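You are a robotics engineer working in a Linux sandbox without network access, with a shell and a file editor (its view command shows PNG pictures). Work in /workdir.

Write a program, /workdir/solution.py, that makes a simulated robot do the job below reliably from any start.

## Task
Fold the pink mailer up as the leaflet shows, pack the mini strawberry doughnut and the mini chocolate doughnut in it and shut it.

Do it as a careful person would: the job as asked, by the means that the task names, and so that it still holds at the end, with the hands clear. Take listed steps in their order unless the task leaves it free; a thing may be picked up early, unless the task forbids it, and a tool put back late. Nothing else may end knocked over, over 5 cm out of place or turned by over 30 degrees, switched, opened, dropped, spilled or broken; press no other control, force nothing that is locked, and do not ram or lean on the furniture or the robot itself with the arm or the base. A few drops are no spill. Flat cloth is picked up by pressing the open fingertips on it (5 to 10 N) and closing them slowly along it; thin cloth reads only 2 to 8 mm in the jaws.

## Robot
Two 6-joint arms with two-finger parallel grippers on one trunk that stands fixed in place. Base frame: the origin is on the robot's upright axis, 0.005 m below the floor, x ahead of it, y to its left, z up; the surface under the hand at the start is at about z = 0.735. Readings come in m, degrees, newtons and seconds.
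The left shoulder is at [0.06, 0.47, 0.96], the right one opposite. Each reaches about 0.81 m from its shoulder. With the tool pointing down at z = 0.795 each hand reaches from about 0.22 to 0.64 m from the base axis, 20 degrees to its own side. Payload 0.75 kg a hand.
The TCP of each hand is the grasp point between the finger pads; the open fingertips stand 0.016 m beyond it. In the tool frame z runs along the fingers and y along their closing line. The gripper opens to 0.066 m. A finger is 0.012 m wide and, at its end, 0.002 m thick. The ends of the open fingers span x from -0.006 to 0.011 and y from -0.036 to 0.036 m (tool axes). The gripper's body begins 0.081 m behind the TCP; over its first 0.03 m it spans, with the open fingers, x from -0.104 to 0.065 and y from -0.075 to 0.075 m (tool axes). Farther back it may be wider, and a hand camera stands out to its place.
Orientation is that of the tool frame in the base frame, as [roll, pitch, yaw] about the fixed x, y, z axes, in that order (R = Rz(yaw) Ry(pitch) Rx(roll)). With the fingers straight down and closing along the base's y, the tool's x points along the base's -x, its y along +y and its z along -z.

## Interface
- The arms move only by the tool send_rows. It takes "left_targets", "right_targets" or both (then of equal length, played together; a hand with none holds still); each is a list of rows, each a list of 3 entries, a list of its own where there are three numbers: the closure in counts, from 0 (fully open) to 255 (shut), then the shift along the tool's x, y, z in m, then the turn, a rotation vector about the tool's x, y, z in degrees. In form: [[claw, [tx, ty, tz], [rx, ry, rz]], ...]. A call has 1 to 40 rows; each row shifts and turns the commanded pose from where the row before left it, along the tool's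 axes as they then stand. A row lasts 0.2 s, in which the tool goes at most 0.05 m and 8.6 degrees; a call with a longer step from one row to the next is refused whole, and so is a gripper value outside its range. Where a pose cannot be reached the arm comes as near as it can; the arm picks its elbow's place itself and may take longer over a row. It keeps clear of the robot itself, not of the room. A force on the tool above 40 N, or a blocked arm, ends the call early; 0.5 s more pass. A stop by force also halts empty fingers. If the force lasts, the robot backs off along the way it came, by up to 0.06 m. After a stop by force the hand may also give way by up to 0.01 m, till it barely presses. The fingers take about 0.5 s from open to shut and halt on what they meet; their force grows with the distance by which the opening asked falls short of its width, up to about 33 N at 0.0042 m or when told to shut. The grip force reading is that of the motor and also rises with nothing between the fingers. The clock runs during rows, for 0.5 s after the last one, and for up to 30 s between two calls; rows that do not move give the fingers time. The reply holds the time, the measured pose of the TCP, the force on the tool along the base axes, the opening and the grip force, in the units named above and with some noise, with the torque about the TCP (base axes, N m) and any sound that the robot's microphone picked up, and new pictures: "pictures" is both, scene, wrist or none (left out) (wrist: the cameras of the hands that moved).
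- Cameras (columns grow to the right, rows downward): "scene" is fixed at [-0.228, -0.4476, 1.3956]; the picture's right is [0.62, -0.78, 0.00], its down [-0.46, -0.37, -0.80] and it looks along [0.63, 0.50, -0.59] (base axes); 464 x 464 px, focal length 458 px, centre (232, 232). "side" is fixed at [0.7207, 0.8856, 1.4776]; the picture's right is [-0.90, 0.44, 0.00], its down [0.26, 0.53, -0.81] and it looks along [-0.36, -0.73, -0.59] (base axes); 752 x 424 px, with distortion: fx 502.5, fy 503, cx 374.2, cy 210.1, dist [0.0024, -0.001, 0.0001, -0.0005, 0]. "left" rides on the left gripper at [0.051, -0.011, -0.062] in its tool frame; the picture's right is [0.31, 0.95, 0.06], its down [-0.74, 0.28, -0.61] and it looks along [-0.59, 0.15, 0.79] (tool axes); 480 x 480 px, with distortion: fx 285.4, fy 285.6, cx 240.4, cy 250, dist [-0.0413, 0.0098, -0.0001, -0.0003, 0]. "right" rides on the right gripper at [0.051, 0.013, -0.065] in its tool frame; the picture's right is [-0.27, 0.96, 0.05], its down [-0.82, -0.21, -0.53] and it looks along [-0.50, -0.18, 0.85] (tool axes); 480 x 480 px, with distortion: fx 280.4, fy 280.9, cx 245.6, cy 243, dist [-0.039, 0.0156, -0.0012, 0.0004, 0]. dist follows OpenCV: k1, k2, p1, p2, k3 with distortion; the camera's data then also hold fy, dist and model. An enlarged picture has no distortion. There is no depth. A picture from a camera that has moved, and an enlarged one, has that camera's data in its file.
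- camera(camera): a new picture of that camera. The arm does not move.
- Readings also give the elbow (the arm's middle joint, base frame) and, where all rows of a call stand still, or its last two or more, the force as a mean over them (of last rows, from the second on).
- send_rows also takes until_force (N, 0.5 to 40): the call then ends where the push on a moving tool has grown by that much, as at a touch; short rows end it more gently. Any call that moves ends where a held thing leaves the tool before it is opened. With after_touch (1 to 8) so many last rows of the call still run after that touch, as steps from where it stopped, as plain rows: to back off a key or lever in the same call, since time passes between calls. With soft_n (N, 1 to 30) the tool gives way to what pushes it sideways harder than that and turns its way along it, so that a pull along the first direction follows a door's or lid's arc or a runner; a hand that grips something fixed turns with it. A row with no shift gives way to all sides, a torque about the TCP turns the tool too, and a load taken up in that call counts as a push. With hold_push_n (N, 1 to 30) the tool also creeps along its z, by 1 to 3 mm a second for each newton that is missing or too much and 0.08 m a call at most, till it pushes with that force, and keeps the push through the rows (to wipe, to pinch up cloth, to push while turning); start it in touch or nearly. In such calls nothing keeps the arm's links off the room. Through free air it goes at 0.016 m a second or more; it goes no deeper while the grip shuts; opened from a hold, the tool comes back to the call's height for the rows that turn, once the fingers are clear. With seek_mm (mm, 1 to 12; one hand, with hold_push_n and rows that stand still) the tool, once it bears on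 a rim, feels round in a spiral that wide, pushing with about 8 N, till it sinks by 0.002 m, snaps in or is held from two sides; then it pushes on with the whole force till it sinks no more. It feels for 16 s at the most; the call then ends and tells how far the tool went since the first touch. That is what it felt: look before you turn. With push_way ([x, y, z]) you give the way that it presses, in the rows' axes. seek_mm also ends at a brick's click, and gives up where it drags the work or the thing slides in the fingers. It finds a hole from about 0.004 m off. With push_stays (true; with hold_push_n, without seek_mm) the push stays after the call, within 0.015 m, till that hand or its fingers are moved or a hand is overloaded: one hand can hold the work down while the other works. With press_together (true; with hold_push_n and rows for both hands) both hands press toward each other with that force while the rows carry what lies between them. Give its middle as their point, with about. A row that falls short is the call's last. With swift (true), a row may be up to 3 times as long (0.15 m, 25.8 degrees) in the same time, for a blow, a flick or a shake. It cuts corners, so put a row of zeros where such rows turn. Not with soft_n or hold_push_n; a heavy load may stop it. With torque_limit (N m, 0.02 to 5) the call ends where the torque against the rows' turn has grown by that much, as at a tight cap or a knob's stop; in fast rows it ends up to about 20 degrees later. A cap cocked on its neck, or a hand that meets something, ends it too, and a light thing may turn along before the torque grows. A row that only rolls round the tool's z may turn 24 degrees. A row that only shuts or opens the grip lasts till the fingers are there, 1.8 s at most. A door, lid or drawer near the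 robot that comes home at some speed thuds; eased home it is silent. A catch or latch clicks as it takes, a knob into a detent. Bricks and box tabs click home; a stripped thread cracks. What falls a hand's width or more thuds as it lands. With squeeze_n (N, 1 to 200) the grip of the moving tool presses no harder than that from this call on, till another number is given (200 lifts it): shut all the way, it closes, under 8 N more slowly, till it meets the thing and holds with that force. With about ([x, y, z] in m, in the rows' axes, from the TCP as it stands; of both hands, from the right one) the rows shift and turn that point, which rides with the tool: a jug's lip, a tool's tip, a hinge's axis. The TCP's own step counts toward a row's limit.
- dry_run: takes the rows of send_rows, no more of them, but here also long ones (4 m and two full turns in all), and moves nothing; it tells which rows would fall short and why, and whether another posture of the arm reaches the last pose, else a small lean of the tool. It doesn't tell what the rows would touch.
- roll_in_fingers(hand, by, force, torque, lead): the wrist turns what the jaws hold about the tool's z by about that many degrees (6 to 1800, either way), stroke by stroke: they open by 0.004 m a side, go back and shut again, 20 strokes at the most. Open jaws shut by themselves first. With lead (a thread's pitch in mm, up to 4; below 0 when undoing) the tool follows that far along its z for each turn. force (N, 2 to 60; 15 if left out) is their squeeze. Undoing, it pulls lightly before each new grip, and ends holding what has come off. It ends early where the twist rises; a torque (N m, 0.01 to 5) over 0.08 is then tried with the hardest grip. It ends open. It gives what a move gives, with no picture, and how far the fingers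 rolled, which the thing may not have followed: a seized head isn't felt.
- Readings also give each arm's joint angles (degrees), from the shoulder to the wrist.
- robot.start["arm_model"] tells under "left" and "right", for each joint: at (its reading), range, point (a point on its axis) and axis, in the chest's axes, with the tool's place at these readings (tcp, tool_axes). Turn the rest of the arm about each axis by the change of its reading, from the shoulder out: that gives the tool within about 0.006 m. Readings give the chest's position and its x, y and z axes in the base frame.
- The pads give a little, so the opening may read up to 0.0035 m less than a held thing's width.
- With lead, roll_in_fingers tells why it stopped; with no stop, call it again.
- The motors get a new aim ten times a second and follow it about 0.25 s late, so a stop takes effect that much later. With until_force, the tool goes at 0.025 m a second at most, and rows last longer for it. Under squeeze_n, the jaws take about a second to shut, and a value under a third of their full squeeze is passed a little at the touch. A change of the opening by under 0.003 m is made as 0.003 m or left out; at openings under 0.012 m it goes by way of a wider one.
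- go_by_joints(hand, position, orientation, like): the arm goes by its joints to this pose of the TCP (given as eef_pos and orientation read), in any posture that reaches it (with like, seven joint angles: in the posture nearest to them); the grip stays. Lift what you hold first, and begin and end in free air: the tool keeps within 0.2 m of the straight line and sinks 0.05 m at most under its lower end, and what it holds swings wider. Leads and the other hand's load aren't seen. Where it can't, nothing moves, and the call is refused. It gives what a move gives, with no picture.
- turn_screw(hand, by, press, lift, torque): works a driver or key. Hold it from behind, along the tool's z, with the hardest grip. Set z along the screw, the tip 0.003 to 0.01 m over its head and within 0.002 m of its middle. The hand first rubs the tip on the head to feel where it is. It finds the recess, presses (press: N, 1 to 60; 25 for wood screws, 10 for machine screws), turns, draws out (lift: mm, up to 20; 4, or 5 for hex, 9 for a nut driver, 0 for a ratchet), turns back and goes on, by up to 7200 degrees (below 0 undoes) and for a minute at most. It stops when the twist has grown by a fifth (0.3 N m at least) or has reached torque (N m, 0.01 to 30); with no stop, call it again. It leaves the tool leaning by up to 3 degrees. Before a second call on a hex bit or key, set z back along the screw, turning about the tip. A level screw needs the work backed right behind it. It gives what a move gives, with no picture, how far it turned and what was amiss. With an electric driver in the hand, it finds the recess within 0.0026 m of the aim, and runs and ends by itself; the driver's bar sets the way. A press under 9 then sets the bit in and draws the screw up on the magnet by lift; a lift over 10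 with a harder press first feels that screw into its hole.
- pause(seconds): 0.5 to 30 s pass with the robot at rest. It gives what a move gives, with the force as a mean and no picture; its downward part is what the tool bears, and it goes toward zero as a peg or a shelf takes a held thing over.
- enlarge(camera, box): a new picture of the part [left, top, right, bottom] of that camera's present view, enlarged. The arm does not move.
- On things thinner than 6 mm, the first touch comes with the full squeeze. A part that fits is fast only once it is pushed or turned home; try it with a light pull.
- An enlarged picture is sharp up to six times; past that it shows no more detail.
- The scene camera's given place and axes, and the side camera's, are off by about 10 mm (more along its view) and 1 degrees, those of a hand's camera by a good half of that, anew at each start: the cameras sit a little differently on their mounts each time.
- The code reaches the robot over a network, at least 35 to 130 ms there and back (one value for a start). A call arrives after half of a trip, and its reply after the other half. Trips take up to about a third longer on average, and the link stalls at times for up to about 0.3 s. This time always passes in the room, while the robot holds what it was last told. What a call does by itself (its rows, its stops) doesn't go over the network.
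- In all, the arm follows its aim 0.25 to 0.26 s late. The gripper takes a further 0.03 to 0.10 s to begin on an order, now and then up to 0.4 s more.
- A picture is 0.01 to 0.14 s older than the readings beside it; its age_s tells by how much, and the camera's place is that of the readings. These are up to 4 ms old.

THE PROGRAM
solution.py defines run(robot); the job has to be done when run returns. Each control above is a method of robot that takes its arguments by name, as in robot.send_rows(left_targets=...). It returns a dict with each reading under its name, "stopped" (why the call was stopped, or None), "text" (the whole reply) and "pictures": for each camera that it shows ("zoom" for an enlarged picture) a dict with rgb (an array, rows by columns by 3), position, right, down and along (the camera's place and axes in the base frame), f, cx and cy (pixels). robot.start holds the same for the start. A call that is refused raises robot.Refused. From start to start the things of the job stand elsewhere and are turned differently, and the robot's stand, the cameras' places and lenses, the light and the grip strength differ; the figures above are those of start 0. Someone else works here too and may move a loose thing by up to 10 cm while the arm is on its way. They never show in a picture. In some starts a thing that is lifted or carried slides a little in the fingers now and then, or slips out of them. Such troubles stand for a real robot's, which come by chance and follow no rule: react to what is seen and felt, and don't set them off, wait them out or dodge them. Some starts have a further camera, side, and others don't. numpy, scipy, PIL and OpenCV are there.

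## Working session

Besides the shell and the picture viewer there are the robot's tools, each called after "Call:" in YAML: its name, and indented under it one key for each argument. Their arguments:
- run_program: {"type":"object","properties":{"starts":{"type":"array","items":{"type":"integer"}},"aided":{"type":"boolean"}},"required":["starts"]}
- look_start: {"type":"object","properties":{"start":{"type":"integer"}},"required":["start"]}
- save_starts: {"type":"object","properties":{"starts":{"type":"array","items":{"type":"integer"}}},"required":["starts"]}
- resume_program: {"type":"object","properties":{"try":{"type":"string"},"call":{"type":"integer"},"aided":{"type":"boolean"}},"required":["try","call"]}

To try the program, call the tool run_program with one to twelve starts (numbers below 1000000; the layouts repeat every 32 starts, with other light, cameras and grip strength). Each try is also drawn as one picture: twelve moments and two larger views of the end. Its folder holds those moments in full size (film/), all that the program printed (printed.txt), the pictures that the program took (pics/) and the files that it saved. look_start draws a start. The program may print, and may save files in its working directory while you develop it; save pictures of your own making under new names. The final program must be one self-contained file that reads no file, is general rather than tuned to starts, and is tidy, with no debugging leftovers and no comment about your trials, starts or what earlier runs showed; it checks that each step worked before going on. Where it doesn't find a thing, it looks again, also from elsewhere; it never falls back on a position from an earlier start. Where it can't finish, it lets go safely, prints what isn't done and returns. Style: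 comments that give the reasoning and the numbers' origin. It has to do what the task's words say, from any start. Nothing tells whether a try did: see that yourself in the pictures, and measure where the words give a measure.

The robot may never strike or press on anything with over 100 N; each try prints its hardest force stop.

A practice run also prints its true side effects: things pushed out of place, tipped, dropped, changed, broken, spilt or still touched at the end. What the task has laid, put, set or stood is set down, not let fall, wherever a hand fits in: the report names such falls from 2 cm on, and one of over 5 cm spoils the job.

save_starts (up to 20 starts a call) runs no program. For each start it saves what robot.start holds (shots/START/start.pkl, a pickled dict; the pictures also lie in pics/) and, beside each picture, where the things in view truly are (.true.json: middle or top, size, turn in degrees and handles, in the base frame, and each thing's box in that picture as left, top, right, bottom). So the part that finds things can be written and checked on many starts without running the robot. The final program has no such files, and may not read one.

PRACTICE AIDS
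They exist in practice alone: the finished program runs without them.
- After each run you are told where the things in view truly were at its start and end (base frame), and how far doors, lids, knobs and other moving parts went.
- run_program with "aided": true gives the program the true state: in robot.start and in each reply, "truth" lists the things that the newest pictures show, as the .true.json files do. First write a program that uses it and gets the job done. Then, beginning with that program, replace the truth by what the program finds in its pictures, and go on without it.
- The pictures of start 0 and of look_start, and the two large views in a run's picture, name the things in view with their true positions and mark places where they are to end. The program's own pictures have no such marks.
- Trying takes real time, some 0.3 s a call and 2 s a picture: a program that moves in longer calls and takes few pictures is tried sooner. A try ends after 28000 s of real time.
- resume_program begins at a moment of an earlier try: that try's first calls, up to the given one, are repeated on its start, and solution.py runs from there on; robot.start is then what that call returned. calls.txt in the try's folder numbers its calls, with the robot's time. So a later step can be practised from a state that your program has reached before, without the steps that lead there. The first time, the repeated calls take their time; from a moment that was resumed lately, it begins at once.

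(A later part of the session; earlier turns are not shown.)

```bash
cd /workdir && cat src/e_find.py src/f_bench.py
```

```text
# ---------------------------------------------------------------- finding the things

def pinkest_point(views, table):
    """The middle of the largest pink area on the table."""
    grid = table_grid((400, 0, table), (320, 600), 10)
    pink = cv2.GaussianBlur(from_above(views, grid, lambda view: view.pink), (0, 0), 7)
    return grid.reshape(-1, 3)[pink.argmax()]


def table_grid(centre, half, cell):
    xs, ys = (np.arange(-h, h + cell / 2, cell) for h in half)
    return np.stack(np.meshgrid(xs, ys, [0.0], indexing="ij"), -1)[:, :, 0] + centre


def from_above(views, grid, measure):
    """The mean over the views of an image that is made of each, at the grid's points; 0 where none sees them."""
    total, weight = 0, 1e-3
    for view in views:
        pixels = view.project(grid)
        shows = sample(view.open, pixels) > 0.99
        total, weight = total + shows * sample(measure(view), pixels), weight + shows
    return (total / weight).astype(np.float32)


def find_blank(views, table):
    """The flat blank, to a centimetre or two."""
    middle, tries = pinkest_point(views, table), []
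    for yaw in range(-150, 181, 30):
        mailer = Mailer((*middle - turn(Z, yaw) @ BLANK_MIDDLE, yaw))
        tries.append((climb(mailer, views, unknowns(mailer.place, 30, 30, 0, 12)), mailer))
    return max(tries, key=lambda t: t[0])[1]


def align(mailer, view, reaches=(45, 35, 25, 15)):
    """Nudges one view until the blank shows where it is thought to lie."""
    return fit(mailer, [view], unknowns(view.nudge, 15, 15, 15, 4, 4, 4), reaches)


def calibrate(mailer, views):
    """Finds the arms' errors and the blank's place from views of it.

    The spreads follow the robot's description: the hands lie some mm and 2 to 6 degrees from
    where they are read, their cameras about 5 mm and half a degree from where they are given.
    """
    arms, matches = dict.fromkeys(view.arm for view in views), {}
    for view in views:
        align(mailer, view)
    for arm in arms:
        learn_palette(mailer, [view for view in views if view.arm is arm])
    for view in views:
        found = align(mailer, view, (25, 15, 8, 4, 3))
        if support(mailer, [view]) > 0.7:
            matches.update(found)
        view.nudge[:] = 0
    if any(sum(view.arm is arm for view in matches) < 7 for arm in arms):
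        raise Trouble("the flat blank is not seen well enough")
    free = unknowns(mailer.place, 30, 30, 15, 10)
    for arm in arms:
        for errors, spreads in ((arm.q_error, np.radians([0.7, 0.7, 0.7, 2, 1.3, 2])), (arm.base_error, (3, 3, 3)),
                                (arm.camera_error, (4, 4, 8, 0.4, 0.4, 0.4))):
            errors[:] = 0
            free += unknowns(errors, *spreads)
    for noise in (10, 2, 0.5):
        adjust(mailer, matches, free, noise, rounds=2)
    # One place explains all the views only if nobody has moved the blank between them.
    if sum(np.median(np.abs(misfit(mailer, view, edges))) > 1.5 for view, edges in matches.items()) > 2:
        raise Trouble("the views of the blank do not agree")
    for arm in arms:
        learn_palette(mailer, [view for view in matches if view.arm is arm])


def refit(mailer, views, unsure):
    """Lays the model on the views, where it was or else up to 100 mm away. Tells whether it fits."""
    def settle(shift, spread):
        trial = Mailer(mailer.place + (*shift, 0, 0))
        trial.angles.update(mailer.angles)
        loose = unknowns(trial.place, spread, spread, 0, spread / 3) + [Unknown(trial.angles, k, 20) for k in unsure]
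        firm = [Unknown(trial.angles, k, 3) for k in PANELS if k != "floor" and k not in unsure]
        climb(trial, views, loose)
        fit(trial, views, loose + firm, (14, 10, 7, 4, 3, 2))
        return support(trial, views), trial

    tries = [settle((0, 0), 10)]
    if tries[0][0] < 0.6:
        tries += [settle(80 * turn(Z, angle)[:2, 0], 30) for angle in range(0, 360, 60)]
    share, best = max(tries, key=lambda t: t[0])
    refit.share = share
    if share < 0.5:
        return False
    mailer.place[:] = best.place
    mailer.angles.update(best.angles)
    return True


def yellowness(view):
    red, green, blue = view.rgb.transpose(2, 0, 1)
    return np.minimum(red, 1.25 * green) - blue


def whiteness(view):
    darker = view.rgb[..., :2].min(2)
    return np.clip((darker - 85) / 60, 0, 1) * (1 - view.pink)


def find_leaflet(mailer, views):
    """The frame of the leaflet's foot, x into it: a white band 420 mm long with the table before and beside it."""
    middle, best = mailer.frame()(BLANK_MIDDLE), (0.25, None)
    table = from_above(views, table_grid(middle, (700, 700), 5), whiteness)
    for yaw in range(-50, 51, 2):
        frame = Pose(middle, turn(Z, yaw))
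        grid = frame(table_grid((310, 0, 0), (190, 500), 5))
        white = sample(table, (grid - middle + 700)[..., 1::-1] / 5)
        band, patch = cv2.blur(white, (84, 3)), cv2.blur(white, (6, 3))
        beside = np.roll(patch, 49, 1) + np.roll(patch, -49, 1)
        score = (band - np.roll(band, 3, 0) - 0.25 * beside)[3:, 49:-49]
        if score.max() > best[0]:
            best = score.max(), Pose(grid[3:, 49:-49].reshape(-1, 3)[score.argmax()], frame.r) * Pose(-7.5 * X)
    if not best[1]:
        raise Trouble("the leaflet is not found")
    return best[1]


def find_table_sides(views, leaflet):
    """Where the table ends to the right and to the left, along the leaflet's y: two steps in hue, 800 mm apart."""
    grid = leaflet(table_grid((-170, 0, 0), (160, 600), 4))
    bare = from_above(views, grid, lambda view: 1 - view.pink) > 0.7
    hue = np.dstack([from_above(views, grid, lambda view: np.log(view.rgb[..., c] / view.rgb[..., 1])) for c in (0, 2)])
    ys = np.linspace(-600, 600, bare.shape[1])
    alike = np.linalg.norm(hue - np.median(hue[bare & (np.abs(ys) < 290)], axis=0), axis=2) < 0.15
    rise = gaussian_filter1d((alike & bare).sum(0) / (bare.sum(0) + 1), 3, order=1)
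    right = ys[np.argmax(rise[:-200] - rise[200:])]
    return right, right + 800


def doughnut_spots(mailer, views, leaflet):
    """Yellow spots of a doughnut's size on the table round the mailer, the clearest first."""
    cell, middle = 4, mailer.frame()(BLANK_MIDDLE)
    grid = table_grid((450, 0, middle[2] + 20), (300, 600), cell)
    yellow = cv2.morphologyEx(from_above(views, grid, yellowness), cv2.MORPH_CLOSE, np.ones((4, 4)))
    yellow = cv2.GaussianBlur(yellow, (0, 0), 8 / cell)
    around = [np.roll(yellow, np.rint(48 / cell * turn(Z, a)[:2, 0]).astype(int), (0, 1)) for a in range(0, 360, 30)]
    score = yellow - np.sort(around, 0)[-2]
    score[np.linalg.norm(grid - middle, axis=2) > 540] = 0
    behind = leaflet.inverse()(grid)
    score[(behind[..., 0] > 0) & (np.abs(behind[..., 1]) < 210 + behind[..., 0])] = 0
    peaks = (score == cv2.dilate(score, np.ones((15, 15)))) & (score > 8)
    return [spot - 20 * Z for spot in grid[peaks][np.argsort(-score[peaks])]]


Doughnut = namedtuple("Doughnut", "p yaw")  # the middle of its foot, and the way to a flat side of its pack


def measure_doughnut(views, near):
    """The doughnut within 30 mm of a point, from close views; None if there is none.

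    Seen from above it is a warm disc of 25 mm radius, 16 mm over the table. Its darker
    label runs from the middle to a flat side of the square pack.
    """
    grid = table_grid(near + 16 * Z, (60, 60), 1)
    warm = from_above(views, grid, lambda view: view.rgb[..., 0] - view.rgb[..., 2])
    slopes = np.stack(np.gradient(cv2.GaussianBlur(warm, (0, 0), 1)), -1)
    slopes /= np.linalg.norm(slopes, axis=2, keepdims=True) + 4
    offset = table_grid((0, 0, 0), (30, 30), 1)[..., :2]
    radius = np.linalg.norm(offset, axis=2) + 1e-9
    ring = np.exp(-0.5 * (radius - 24.5)**2)
    score = -sum(cv2.matchTemplate(slopes[..., i].copy(), (ring * offset[..., i] / radius).astype(np.float32),
                                   cv2.TM_CCORR) for i in (0, 1)) / ring.sum()
    centre = grid[30:-30, 30:-30].reshape(-1, 3)[score.argmax()]
    spokes = centre + np.array([[turn(Z, a)[:, 0] * r for r in range(10, 23)] for a in range(0, 360, 3)])
    label = gaussian_filter1d(np.percentile(from_above(views, spokes, yellowness), 75, axis=1), 5, mode="wrap")
    return Doughnut(centre - 16 * Z, 3.0 * label.argmin()) if score.max() > 0.3 else None


# ---------------------------------------------------------------- looking and letting go

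TABLE_GUESS = 735  # from the robot's description; the true height comes with the calibration
# Views of the whole table from above the leaflet's top: fingertip place and azimuth, for the left hand.
SURVEY = (((300, 260, 290), 0), ((330, 200, 290), -50), ((330, 400, 290), -30))
WIDER_SURVEY = (((380, 330, 290), 30), ((250, 150, 300), -20), ((420, 300, 290), -90))
# Views of the blank that between them turn every joint as far as the work will.
CALIBRATION = (((0, 60, 0), -90, 100, 330), ((0, 0, 0), -40, 85, 330), ((0, 100, 0), 0, 100, 260),
               ((60, 60, 0), -90, 85, 250, -90), ((40, 0, 0), -90, 55, 300, -90), ((30, 0, 0), -90, 65, 330),
               ((0, -80, 0), -90, 75, 260), ((0, 40, 0), -120, 75, 280), ((-30, 30, 0), -80, 60, 300, 90),
               ((-20, 20, 0), -85, 30, 380, 90), ((40, 0, 0), -95, 30, 380, -90))
# Where a free hand waits and watches, and where else it looks from when that is not enough.
WATCH = (sighting((35, 0, 50), -78, 64, 390), sighting((35, 0, 50), -55, 75, 400), sighting((35, 0, 50), -95, 52, 380))


class Bench:
    """Knows where the things are, and keeps that up to date."""

    def __init__(self, robot):
        self.rig = Rig(robot, self.things)
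        self.mailer = self.table_sides = None
        self.doughnuts = []  # those that still lie on the table
        self.at_work = set()  # the arms that are near the things

    def things(self):
        if not self.mailer:
            return TABLE_GUESS, np.zeros((0, 3))
        poses = list(self.mailer.panel_poses().values())
        card = [pose(np.insert(12 * np.argwhere(CHART[::12, ::12] == k) - 300, 2, 0, axis=1))
                for k, pose in enumerate(poses)]
        rims = [pose(EDGE_POINT[EDGE_PANEL == k][::3]) for k, pose in enumerate(poses)]
        packs = [doughnut.p + turn(Z, a) @ (30, 0, 22) for doughnut in self.doughnuts for a in range(0, 360, 45)]
        return self.mailer.place[2], np.vstack(card + rims + packs)

    def hands(self, side):
        """The hand on that side of the mailer and the other one, seen as if it were the left side."""
        return [Hand(self.rig, self.rig.arms[s], self.mailer.frame, side) for s in (side, -side)]

    def hand_at(self, arm, origin):
        """A hand seen from a point of the table, along the robot's axes, as if it were the left one."""
        return Hand(self.rig, arm, lambda: Pose(origin), arm.side)

    def picture(self, arm):
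        return View(arm, {**self.rig.reading, **self.rig.robot.camera(camera=arm.name)})

    def survey(self, stations):
        """Pictures of the whole table. The first station keeps the hands apart, wherever they start."""
        hands, views = [self.hand_at(arm, TABLE_GUESS * Z) for arm in self.rig.arms.values()], []
        hands.sort(key=lambda hand: hand.pose().p[1])
        for place, azimuth in stations:
            for hand in hands:
                hand.travel(To(place, aim(azimuth, 90), OPEN))
                views.append(self.picture(hand.arm))
        return views

    def find_and_calibrate(self, stations):
        """Finds the blank and the leaflet, and uses the blank's known outline to calibrate both arms."""
        overview = self.survey(stations)
        self.mailer = find_blank(overview, TABLE_GUESS)
        for view in overview:
            align(self.mailer, view)
        self.rig.leaflet = find_leaflet(self.mailer, overview)
        views = list(overview)
        for arm in self.rig.arms.values():
            hand = self.hand_at(arm, self.mailer.frame()(BLANK_MIDDLE))
            for sight in CALIBRATION:
                way, low = sighting(*sight), sight[2] < 45
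                if hand.can(way, low):
                    hand.travel(way, low)
                    views.append(self.picture(arm))
            self.hand_at(arm, TABLE_GUESS * Z).travel(To(SURVEY[-1][0], aim(SURVEY[-1][1], 90)))
        calibrate(self.mailer, views)
        self.rig.leaflet = find_leaflet(self.mailer, overview)
        self.table_sides = find_table_sides(overview, self.rig.leaflet)
        return overview

    def watch(self, arm, station=0):
        x, y, z, _ = self.mailer.place
        hand, way = self.hand_at(arm, vec(np.clip(x, 300, 400), y, z)), WATCH[station]
        if np.linalg.norm(hand.pose().p - way.p) > 15:
            hand.travel(way)

    def approach(self, hand, way, flipped=False):
        """Brings a hand from where it watches to the start of its work."""
        hand.travel(way, flipped)
        self.at_work.add(hand.arm)

    def withdraw(self, hand, width=None):
        """Lets go, backs out along the fingers and goes to watch."""
        hand = self.hands(hand.arm.side)[0]
        hand.move(To(force=NO_FORCE), To(width=width), dwell=0.4)
        here = hand.pose()
        out = To(here.p, here.r).back(70)
        aside = To((min(out.p[0], 60), max(out.p[1], 230), max(out.p[2], 130)), here.r)
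        hand.move(out, pace=15)
        hand.move(aside if hand.can(aside, hand.arm.now.q[4] < 0) else To(out.p + 60 * Z), pace=25)
        self.at_work.discard(hand.arm)
        self.watch(hand.arm)

    def see(self, *unsure):
        """Measures the mailer's place and creases anew; the creases named may be far from what is expected."""
        views = []
        for station in range(len(WATCH)):
            for arm in self.rig.arms.values():
                if arm not in self.at_work:
                    self.watch(arm, station)
                    views.append(self.picture(arm))
            if refit(self.mailer, views, unsure):
                return
        raise Trouble("the mailer is not seen as it should be")

    def find_doughnuts(self, count, overview=None):
        """The doughnuts that lie on the table."""
        for stations in (SURVEY, WIDER_SURVEY + SURVEY):
            spots = doughnut_spots(self.mailer, overview or self.survey(stations), self.rig.leaflet)
            found, overview = [], None
            for spot in spots[:count + 2]:
                doughnut = self.look_at_doughnut(spot)
                self.watch(self.nearer_arm(spot))
                if doughnut and all(np.linalg.norm(doughnut.p - other.p) > 40 for other in found):
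                    found.append(doughnut)
                if len(found) == count:
                    return found
        raise Trouble("a doughnut is not found")

    def nearer_arm(self, point):
        return self.rig.arms[1 if self.mailer.frame().inverse()(point)[1] > 0 else -1]

    def look_at_doughnut(self, near):
        """Measures a doughnut from two sides; the hand stays above it."""
        hand, views = self.hand_at(self.nearer_arm(near), near), []
        for azimuth, dip in ((-20, 95), (-80, 95), (-20, 70), (-60, 70), (-40, 55)):
            way = sighting((0, 0, 16), azimuth, dip, 215)
            if len(views) < 2 and hand.can(way):
                hand.travel(way)
                views.append(self.picture(hand.arm))
        return measure_doughnut(views, near) if views else None
```

```bash
cd /workdir && cat src/g_job.py
```

```text
# ---------------------------------------------------------------- the job
# Every move is written for the mailer's left side: "near" is the hand on that side, "far" the other.

WALL_SENSE = {"back": 1, "front": -1}
HOLDS = ((-20, -30, aim(90, 55, -90)), (-20, -10, aim(90, 75, -90, -20)), (-20, -10, aim(115, 80, -90, -22)),
         (-10, 10, aim(65, 85, -90, -22)), (-20, -35, aim(70, 45, -90)))


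def wall_grip(wall, angle, press=2.0):
    """A grip on a wall from the side, over its flat ear, with the hand 28 degrees up in the wall's plane."""
    sense, fold = WALL_SENSE[wall], crease(wall, angle)
    return To(fold((sense * (FLOOR_U + 58), 76.5 + 2.5 * sense, CARD / 2)),
              fold.r @ aim(-90 - 28 * sense, 0, -90 * sense), 0, -press * Z)


def scoop(wall, angle, v=88, z=0):
    """The lower finger of the open hand under a wall; the hand rolls with the wall as far as the table lets it."""
    sense, fold = WALL_SENSE[wall], crease(wall, angle)
    azimuth = -90 if wall == "back" else np.interp(angle, (0, 60), (-115, -90))
    r = aim(azimuth, np.interp(angle, (0, 45, 90), (28, 20, 22)), sense * (0.65 * angle - 90))
    return To(fold((sense * (FLOOR_U + 55), v, z)), r, OPEN, fold.r @ Z * min(angle / 8, 2.6), sense)


def over_ear(wall):
    return To((WALL_SENSE[wall] * 80, 150, 70), aim(-90, 85, -90), 30, finger=1)


def floor_hold(far, wall):
    """Where the shut fingertips press the floor while a wall is raised, and the pose above that."""
    for u, v, r in HOLDS if wall == "back" else [(0, -10, aim(90, 70, -90))]:
        ways = To((u, v, CARD + 5 * abs(r[2, 0]) + 1.5 * abs(r[2, 1])), r, 0), To((u, v, 90), r, 0)
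        if all(far.can(way) for way in ways):
            return ways
    return None


def sliding_track(hand, places):
    """Waypoints on one spot of the blank, on the hand's own side, as the blank goes through the places."""
    turns = aim(-70, 75, -90), aim(-75, 55, -90), aim(-90, 85, -90, -22), aim(-110, 70, -90, -22)
    for (u, v), r in product(((20, 190), (20, 130), (80, 110), (165, 105)), turns):
        track = [To(hand.from_base(frame_at(place) * Pose((u, hand.arm.side * v, CARD + 1))).p, r, 0) for place in places]
        if all(hand.can(way) and hand.can(way.back(90)) for way in track):
            return track
    raise Trouble("the blank is out of reach")


def lid_pose(back, lid):
    return crease("back", back) * crease("lid", lid)


class Job(Bench):

    def grip(self, hand, way, what):
        """Shuts the jaws on the card; they read 1.7 mm or more on it and 0 beside it."""
        hand.move(way, dwell=0.8)
        if hand.width() < 0.8:
            raise Trouble(f"the grip on the {what} missed")

    def slide_to(self, place):
        """Slides the flat blank over the table under two fingertips, far enough apart to turn it."""
        start = self.mailer.place
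        places = np.linspace(start, place, 2 + int(np.abs(place - start) @ (1, 1, 0, 2.5) / 6))
        hands = [self.hand_at(arm, vec(0, 0, place[2])) for arm in self.rig.arms.values()]
        tracks = [sliding_track(hand, places) for hand in hands]
        for hand, (first, *_) in zip(hands, tracks):
            self.approach(hand, first._replace(p=first.p + 70 * Z))
            hand.move(To(first.p + 12 * Z), pace=15)
            hand.move(first, To(force=-5 * Z), pace=3)
        self.rig.play({hand.arm: hand.path(track, pace=30) for hand, track in zip(hands, tracks)})
        self.note('slid', *hands)
        self.mailer.place = place.copy()
        for hand in hands:
            hand.shift(20 * Z)
        for hand in hands:
            self.withdraw(hand)
        self.see()

    # ------------------------------------------------------------ front and back wall

    def hold_floor(self, far, wall):
        ways = floor_hold(far, wall)
        if not ways:
            raise Trouble("there is no room to hold the blank down")
        self.approach(far, ways[1])
        far.move(To(ways[0].p + 15 * Z), pace=15)
        far.move(ways[0], To(force=-14 * Z), pace=3)

    def lift_ear(self, near, wall, push):
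        """Presses a pad on the ear's edge and takes it up by friction; it springs back to about 20 degrees."""
        start, edge = over_ear(wall), vec(WALL_SENSE[wall] * 80, EAR_END, 0)
        bite, arc = edge - 2 * Y, [crease((wall + " ear", 1), angle) for angle in range(7, 64, 7)]
        self.approach(near, start)
        near.move(start._replace(p=edge + (0, 8, 8)))
        near.move(To(edge + 5 * Y, force=-2 * Z, finger=1), To(edge + Y, finger=1),
                  To(bite, force=(0, -push, -2), finger=1), To(), To(),
                  *[To(fold(bite), force=fold.r @ Y * -push, finger=1) for fold in arc], pace=12)
        near.shift((0, 25, 12))
        self.withdraw(near)

    def scoop_wall(self, wall, side):
        """Raises a flat wall: a finger slides under its lifted ear, takes the wall up, and the jaws shut on it."""
        near, far = self.hands(side)
        ear = wall + " ear", side
        self.hold_floor(far, wall)
        self.see()
        for push in (5, 6.5, 8):
            if self.mailer.angles[ear] < 12:
                self.lift_ear(near, wall, push)
                self.mailer.angles[ear] = 18
                self.see(ear)
        if self.mailer.angles[ear] < 12:
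            raise Trouble(f"the {wall} wall's ear does not come up")
        self.approach(near, scoop(wall, 0, 145, 40).back(70), flipped=True)
        near.move(scoop(wall, 0, 145, 12), pace=15)
        near.move(scoop(wall, 0, 142, 2), scoop(wall, 0, 93, 2), *[scoop(wall, a) for a in (10, 20, 30)], pace=4.5)
        grip, top = wall_grip(wall, 68), scoop(wall, 68)
        near.move(scoop(wall, 45), scoop(wall, 58), *[top._replace(p=grip.p, r=grip.r, width=w) for w in (OPEN, 8)])
        self.mailer.angles.update({wall: 68, ear: 0})
        self.grip(near, grip, wall + " wall")
        self.note('gripped', near, far)
        far.shift(20 * Z)
        self.withdraw(far)
        self.note('free', near)

    def take_wall(self, wall, side):
        """Ends with the near hand gripping the wall."""
        near, angle = self.hands(side)[0], self.mailer.angles[wall]
        if angle < 25:
            self.scoop_wall(wall, side)
        else:
            grip = wall_grip(wall, max(angle, 50))
            self.approach(near, grip.back(110, 60), flipped=True)
            near.move(grip.back(0, 60))
            self.grip(near, grip, wall + " wall")
        return near

    def turn_wall(self, near, wall, angle, press=2.0, dwell=0.0):
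        start, self.mailer.angles[wall] = max(self.mailer.angles[wall], 50), angle
        near.move(*[wall_grip(wall, a, p) for a, p in np.linspace((start, 2), (angle, press), 9)[1:]], dwell=dwell)

    def bring_to(self, place, side, peak):
        """Raises the back wall and drags the blank by it.

        The wall is left at about 50 degrees: steeper, the lid is in the hand's way at the front wall,
        and below 40 its weight tips the blank over.
        """
        near = self.take_wall("back", side)
        self.turn_wall(near, "back", peak)
        self.note('up', near)
        for self.mailer.place in np.linspace(self.mailer.place, place, 4)[1:]:
            near.move(wall_grip("back", peak))
        self.note('dragged', near)
        self.turn_wall(near, "back", 54, press=0)
        self.note('down', near)
        self.withdraw(near, 40)
        self.see("back")

    def fold_wall(self, wall, side, peak):
        """A crease keeps a little over half of its fold, and more the longer it is held."""
        near = self.take_wall(wall, side)
        self.turn_wall(near, wall, peak, dwell=6)
        self.note('peak', near)
        self.turn_wall(near, wall, 80 if wall == "front" else 64, press=0)
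        self.note('down', near)
        self.withdraw(near, 40)
        self.see(wall)

    # ------------------------------------------------------------ ears and side walls

    def hold_front(self, side):
        """The far hand takes the front wall from above, sets it upright and presses the box on the table."""
        near, far = self.hands(side)
        if far.arm in self.at_work:
            return
        if near.arm in self.at_work:
            self.withdraw(near, 40)
            self.see()
        self.take_front(far)
        self.set_front(far, 88)
        self.see()

    def take_front(self, far):
        way = self.front_grip(self.mailer.angles["front"])
        self.approach(far, way.back(110, 36))
        far.move(way.back(0, 36), pace=12)
        self.grip(far, way, "front wall")

    def set_front(self, far, angle):
        far.move(self.front_grip(angle)._replace(force=-10 * Z), pace=3)
        self.mailer.angles["front"] = angle

    def front_grip(self, angle):
        """Once the lid's wings are folded, the hand has to lie lower to pass beside them."""
        height, v, dip = (58, -44, 44) if self.mailer.angles["wing", 1] > 45 else (52, -48, 55)
        return To(crease("front", angle)((-FLOOR_U - height, v, CARD / 2)), aim(90, dip, 0, 90 - angle), 0)

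    def push_round(self, near, pusher, peak):
        """Folds a standing ear or wing with the shut fingertips; pusher(angle, push) gives their pose."""
        near.move(pusher(0, 0), *[pusher(angle, 1) for angle in np.linspace(10, peak, 13)], pace=6, dwell=5)
        near.move(*[pusher(angle, push) for angle, push in np.linspace((peak, 1), (90, 0), 5)])
        self.withdraw(near)

    def fold_ear(self, wall, side, peak):
        def pusher(angle, push, reach=35, gap=0):
            fold = crease(wall, self.mailer.angles[wall]) * crease((wall + " ear", 1), angle)
            return To(fold((sense * (FLOOR_U + 14), EAR_V + reach, -tip_radius(angle) - gap)),
                      aim(-90 + sense * (5 + angle / 10), 38, -90 * sense), 0, fold.r @ Z * 1.6 * push)

        near, sense = self.hands(side)[0], WALL_SENSE[wall]
        self.hold_front(side)
        outside = pusher(0, 0, 70, 12)
        self.approach(near, outside._replace(p=outside.p + (0, 70, 70)), flipped=True)
        near.move(outside, pusher(0, 0, 50, 10), pusher(0, 0, 35, 8), pace=15)
        self.mailer.angles[wall + " ear", side] = 90
        self.push_round(near, pusher, peak)
        self.see((wall + " ear", side), "back")

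    def roll_side(self, side):
        """Stands a side wall up, rolls it over the ears and drives its tab into the slot."""
        def under(outer, roll, along, dip, width, push):
            top = min(0.85 * roll, 105)
            fold = crease(("outer", 1), outer) * crease(("top", 1), top) * crease(("inner", 1), roll - top)
            return To(fold((-10, INNER_V + along, -1)), aim(-90, dip, -90, 5), width, fold.r @ Z * push, -1)

        near, far = self.hands(side)
        self.hold_front(side)
        # The holding hand tips the box by 5 degrees, so that the fingertips get under the flap's end.
        self.approach(near, To((-10, 262, 110), aim(-90, 48, -90), 0))
        near.move(To((-10, 258, 20)), pace=20)
        held = far.pose()
        tipped = Pose((0, -FLOOR_V, 6), turn(X, 5)) * Pose(FLOOR_V * Y) * held
        far.move(To(force=NO_FORCE), To(tipped.p, tipped.r), pace=3)
        near.move(To((-10, 255, 4)), To((-10, 218, 4)))
        far.move(To(held.p, held.r), To(force=-10 * Z), pace=3)
        # One finger pushes the flap up and over while the other passes above it, into the box.
        near.move(*[under(*pose) for pose in (
            (20, 10, 42, 35, 0, 0), (45, 14, 40, 25, 0, 0), (70, 16, 40, 20, 66, 1), (90, 20, 40, 20, 66, 1),
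            (90, 45, 40, 25, 66, 2), (90, 70, 40, 35, 66, 2), (90, 95, 40, 45, 64, 2))])
        near.move(*[under(*pose) for pose in (
            (90, 112, 42, 55, 58, 2), (90, 130, 46, 68, 50, 2), (90, 145, 52, 82, 44, 2), (90, 156, 60, 92, 38, 2))],
                  pace=4)
        self.note('rolled', near)
        # The double wall is pinched at its foot; tilting the pinch shears the inner wall down into the slot.
        near.move(To((-10, 95, 12), aim(-90, 92, -90, 5), 34, NO_FORCE, 1), pace=3)
        near.move(*[To((-10, 95, 13), width=width, finger=1) for width in (28, 24, 20, 16, 12, 9)], dwell=0.4)
        near.move(To(width=0), dwell=1)
        self.note('pinch', near)
        near.move(To(r=aim(-90, 104, -90, 5), force=-6 * Z), dwell=1)
        self.note('tilt', near)
        near.move(To(r=aim(-90, 92, -90, 5), width=26, force=NO_FORCE), dwell=0.6)
        near.shift(-20 * near.pose().r[:, 2])
        self.mailer.angles.update({("outer", side): 88, ("top", side): 82, ("inner", side): 99})
        self.withdraw(near)
        self.see(("outer", side), ("inner", side))

    def press_strip(self, side, seat=False):
        """Presses on a side wall's top with both fingertips.

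        On its inner edge that seats the tab; farther out it holds the box and leaves room for the wing.
        """
        hand, r = self.hands(side)[0], aim(-90, 25, 180)
        u, v, width = (-2, 83, 46) if seat else (-14, 87, 38)
        self.approach(hand, To((u, 150, 120), r, width))
        hand.move(To((u, v, 94)), pace=15)
        hand.move(To((u, v, 78.5)), To(force=-14 * Z), pace=3, dwell=3 * seat)
        hand.check_place()
        return hand

    def square_up(self, side, peak):
        """Pushes the back wall upright, where the friction of its ears keeps it."""
        def pusher(angle, push, gap=0):
            fold = crease("back", angle)
            return To(fold((FLOOR_U + 60, 78, -5 - gap)), aim(-110, 22, -90), 0, fold.r @ Z * push)

        near, far = self.hands(side)
        self.hold_front(side)
        start = self.mailer.angles["back"]
        outside = pusher(start, 0, 8)
        self.approach(near, outside._replace(p=outside.p + (45, 85, 70)), flipped=True)
        near.move(outside, pace=15)
        near.move(pusher(start, 0), *[pusher(angle, 3.5) for angle in np.linspace(start + 3, peak, 4)], pace=4, dwell=3)
        self.note('squared', near)
        self.mailer.angles["back"] = 88
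        near.shift(10 * X)
        self.withdraw(near)
        self.withdraw(far, 40)
        self.see("back")

    def seat_tabs(self, side):
        """Presses both side walls' tops level. The front wall is left 6 degrees ajar, for the tuck flap to pass."""
        near, far = self.hands(side)
        self.press_strip(side, seat=True)
        self.see()
        self.ease_front(far)
        self.press_strip(-side, seat=True)
        self.note('seated', near, far)
        self.mailer.angles.update({(name, s): 90 for name in ("outer", "top", "inner") for s in (1, -1)})
        for hand in (far, near):
            hand.shift(20 * Z)
            self.withdraw(hand)
        self.see()

    def ease_front(self, far):
        """The ears slide in the side walls down to 84 degrees, where their corners meet the walls' tops."""
        self.take_front(far)
        self.set_front(far, 82.5)
        self.note('eased', far)
        self.withdraw(far, 30)
        self.mailer.angles["front"] = 85
        self.see()

    # ------------------------------------------------------------ doughnuts

    def grasp_for(self, doughnut, leans):
        """A hand and its orientation for taking a doughnut by two flat sides of its pack, or None."""
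        own, lying = self.nearer_arm(doughnut.p), self.doughnuts
        self.doughnuts = [other for other in lying if other is not doughnut]
        grasps = ((self.hand_at(arm, doughnut.p),
                   turn(Z, (arm.side * doughnut.yaw + 45) % 90 + quarter + askew) @ aim(-90, 90, 90, lean))
                  for arm, lean, askew, quarter in product((own, self.rig.arms[-own.side]), leans, (0, 15, -15),
                                                           (-45, 45, 135, 225)))
        grasp = next(((hand, r) for hand, r in grasps if hand.can(To(5 * Z, r)) and hand.can(To(70 * Z, r))
                      and all(hand.gap(To(z * Z, r, OPEN)) > 6 for z in (22, 70))), None)
        self.doughnuts = lying
        return grasp

    def pick(self, doughnut, leans):
        """Takes a doughnut, far more lightly than the 7 N that dent it."""
        grasp = self.grasp_for(doughnut, leans)
        if not grasp:
            raise Trouble("a doughnut is out of reach")
        hand, r = grasp
        self.approach(hand, To(70 * Z, r, OPEN))
        hand.move(To(5 * Z), pace=6)
        hand.move(To(width=0), dwell=2, squeeze_n=3)
        self.note('picked', hand)
        if hand.width() < 40:
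            raise Trouble("the grip on a doughnut missed")
        self.doughnuts = [other for other in self.doughnuts if other is not doughnut]
        return hand

    def set_down(self, hand):
        if hand.width() < 40:
            raise Trouble("a doughnut has slipped out")
        hand.move(To(width=min(OPEN, hand.width() + 9)), dwell=0.8)
        hand.move(To(), squeeze_n=200)
        hand.shift(-30 * hand.pose().r[:, 2])

    def put_aside(self, doughnut, spot):
        """Carries a doughnut just above the table, turning it only if the hand needs that."""
        hand = self.pick(doughnut, (0, -15, 15, -28, 28, -40, 40))
        to, held = hand.from_base(Pose(spot)).p, hand.pose().r
        ways = [To(share * to + 18 * Z, turn(Z, yaw) @ held)
                for share in (1, 0.7, 0.4, 0) for yaw in (0, 30, -30, 60, -60, 90, -90)]
        hand.shift(13 * Z)
        hand.travel(next((way for way in ways if hand.can(way)), To(18 * Z, held)))
        hand.shift(-13 * Z, pace=5)
        self.set_down(hand)
        self.withdraw(hand)

    def pack(self, doughnut, v):
        """The hand leans off the lid, and toward the middle as far as its tapering fingers need."""
        side = self.pick(doughnut, [15]).arm.side
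        hand, v = self.hands(side)[0], side * v
        tilt = 0.8 * (v - np.clip(v, -24, 24))
        hand.shift(20 * Z)
        hand.travel(To((-10, 250, 25), turn(Z, 15) @ aim(-90, 90, 90, 15)))
        hand.move(To((-20, 170, 90)), To((-20, 100, 90)), To((-2, v, 90), aim(-90, 90 + tilt, 90, 15)), pace=12)
        hand.move(To((-2, v, CARD + 5 + 0.35 * abs(tilt))), pace=5)
        self.note('in', hand)
        self.set_down(hand)
        self.withdraw(hand)
        self.see()

    # ------------------------------------------------------------ lid

    def fold_wing(self, side, peak):
        def pusher(angle, push, reach=42, gap=0):
            fold = lid * crease(("wing", 1), angle)
            return To(fold((168, WING_V + reach, -tip_radius(angle) - gap)), aim(-85 + angle / 10, 15, -90), 0,
                      fold.r @ Z * 1.7 * push)

        near, far = self.hands(side)
        angles = self.mailer.angles
        # The far hand grips across the crease between lid and flap, which makes the two one stiff board.
        lid = lid_pose(angles["back"], angles["lid"])
        grip = To(lid((197, -60, CARD / 2)), lid.r @ aim(140, 0, 90), 0)
        self.approach(far, grip.back(110, 40), flipped=True)
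        far.move(grip.back(0, 40), pace=12)
        self.grip(far, grip._replace(force=-4 * Z), "lid")
        self.see()
        lid = lid_pose(angles["back"], angles["lid"])
        self.approach(near, pusher(0, 0, 130, 14))
        near.move(pusher(0, 0, 70, 12), pusher(0, 0, 42, 10), pace=15)
        angles["wing", side] = 95
        self.push_round(near, pusher, peak)
        self.withdraw(far, 40)
        self.see(("wing", side))

    def tuck_flap(self, side):
        """Leads the lid down by its flap, folded as far as the crease goes, until the flap is 20 mm into the box.

        From there on the flap's own spring against the front wall keeps the lid from opening.
        """
        def clamp(lid, flap):
            fold = lid_pose(angles["back"], lid) * crease("flap", flap)
            return To(fold((FLAP_U + 26, 70, CARD / 2)), fold.r @ aim(-80, 0, 90), 0)

        near, angles = self.hands(side)[0], self.mailer.angles
        holder = self.press_strip(-side)
        self.see()
        stages = [(angles["lid"], angles["flap"]), (8, 100), (40, 109), (54, 109), (65, 106)]
        grip = clamp(*stages[0])
        self.approach(near, grip.back(120, 40))
        near.move(grip.back(0, 40), pace=12)
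        self.grip(near, grip, "tuck flap")
        for start, end in zip(stages, stages[1:]):
            angles.update(lid=end[0], flap=end[1])
            near.move(*[clamp(*stage) for stage in np.linspace(start, end, 8)[1:]])
            self.note('tuck', near, holder)
            near.check_place()
            holder.check_place()
        near.move(To(), dwell=4)
        self.withdraw(near, 14)
        self.note('released', holder, zoom=1)
        holder.shift((0, 10, 20))
        self.withdraw(holder)
        self.see("lid", "flap")

    def press_shut(self, side):
        """One hand presses the lid down and keeps it there while the other pushes the front wall upright."""
        def on_lid(lid, gap=0, push=0):
            return To(lid_pose(angles["back"], lid)((FLAP_U - 22, -25, -3 - gap)), aim(90, 50, 90), 0, -push * Z)

        def on_front(gap, push=0):
            return To((-FLOOR_U - 6 - gap, 22, 52), aim(-74, 45, -90), 0, push * X)

        near, far = self.hands(side)
        angles = self.mailer.angles
        self.approach(far, on_lid(angles["lid"], 40))
        far.move(on_lid(angles["lid"], 4))
        far.move(*[on_lid(lid, 0, 2) for lid in np.linspace(angles["lid"], 90, 4)], on_lid(90, 0, 8), pace=4)
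        angles.update(lid=90, flap=90)
        self.note('down', far)
        self.see()
        self.approach(near, on_front(18).back(60))
        near.move(on_front(14), pace=15)
        near.move(on_front(8), on_front(0, 4), pace=2, dwell=5)
        self.note('pressed', far, near)
        angles.update(front=90, back=90)
        for hand, away in ((near, -15 * X), (far, 30 * Z)):
            hand.shift(away)
            self.withdraw(hand)
        self.see("lid", "flap")


def tip_radius(angle):
    """From the middle of the shut fingertips to a panel that has turned about them: they are 10 by 2.6 mm."""
    return 5 * abs(np.cos(np.radians(angle))) + 1.3 * np.sin(np.radians(angle))
```

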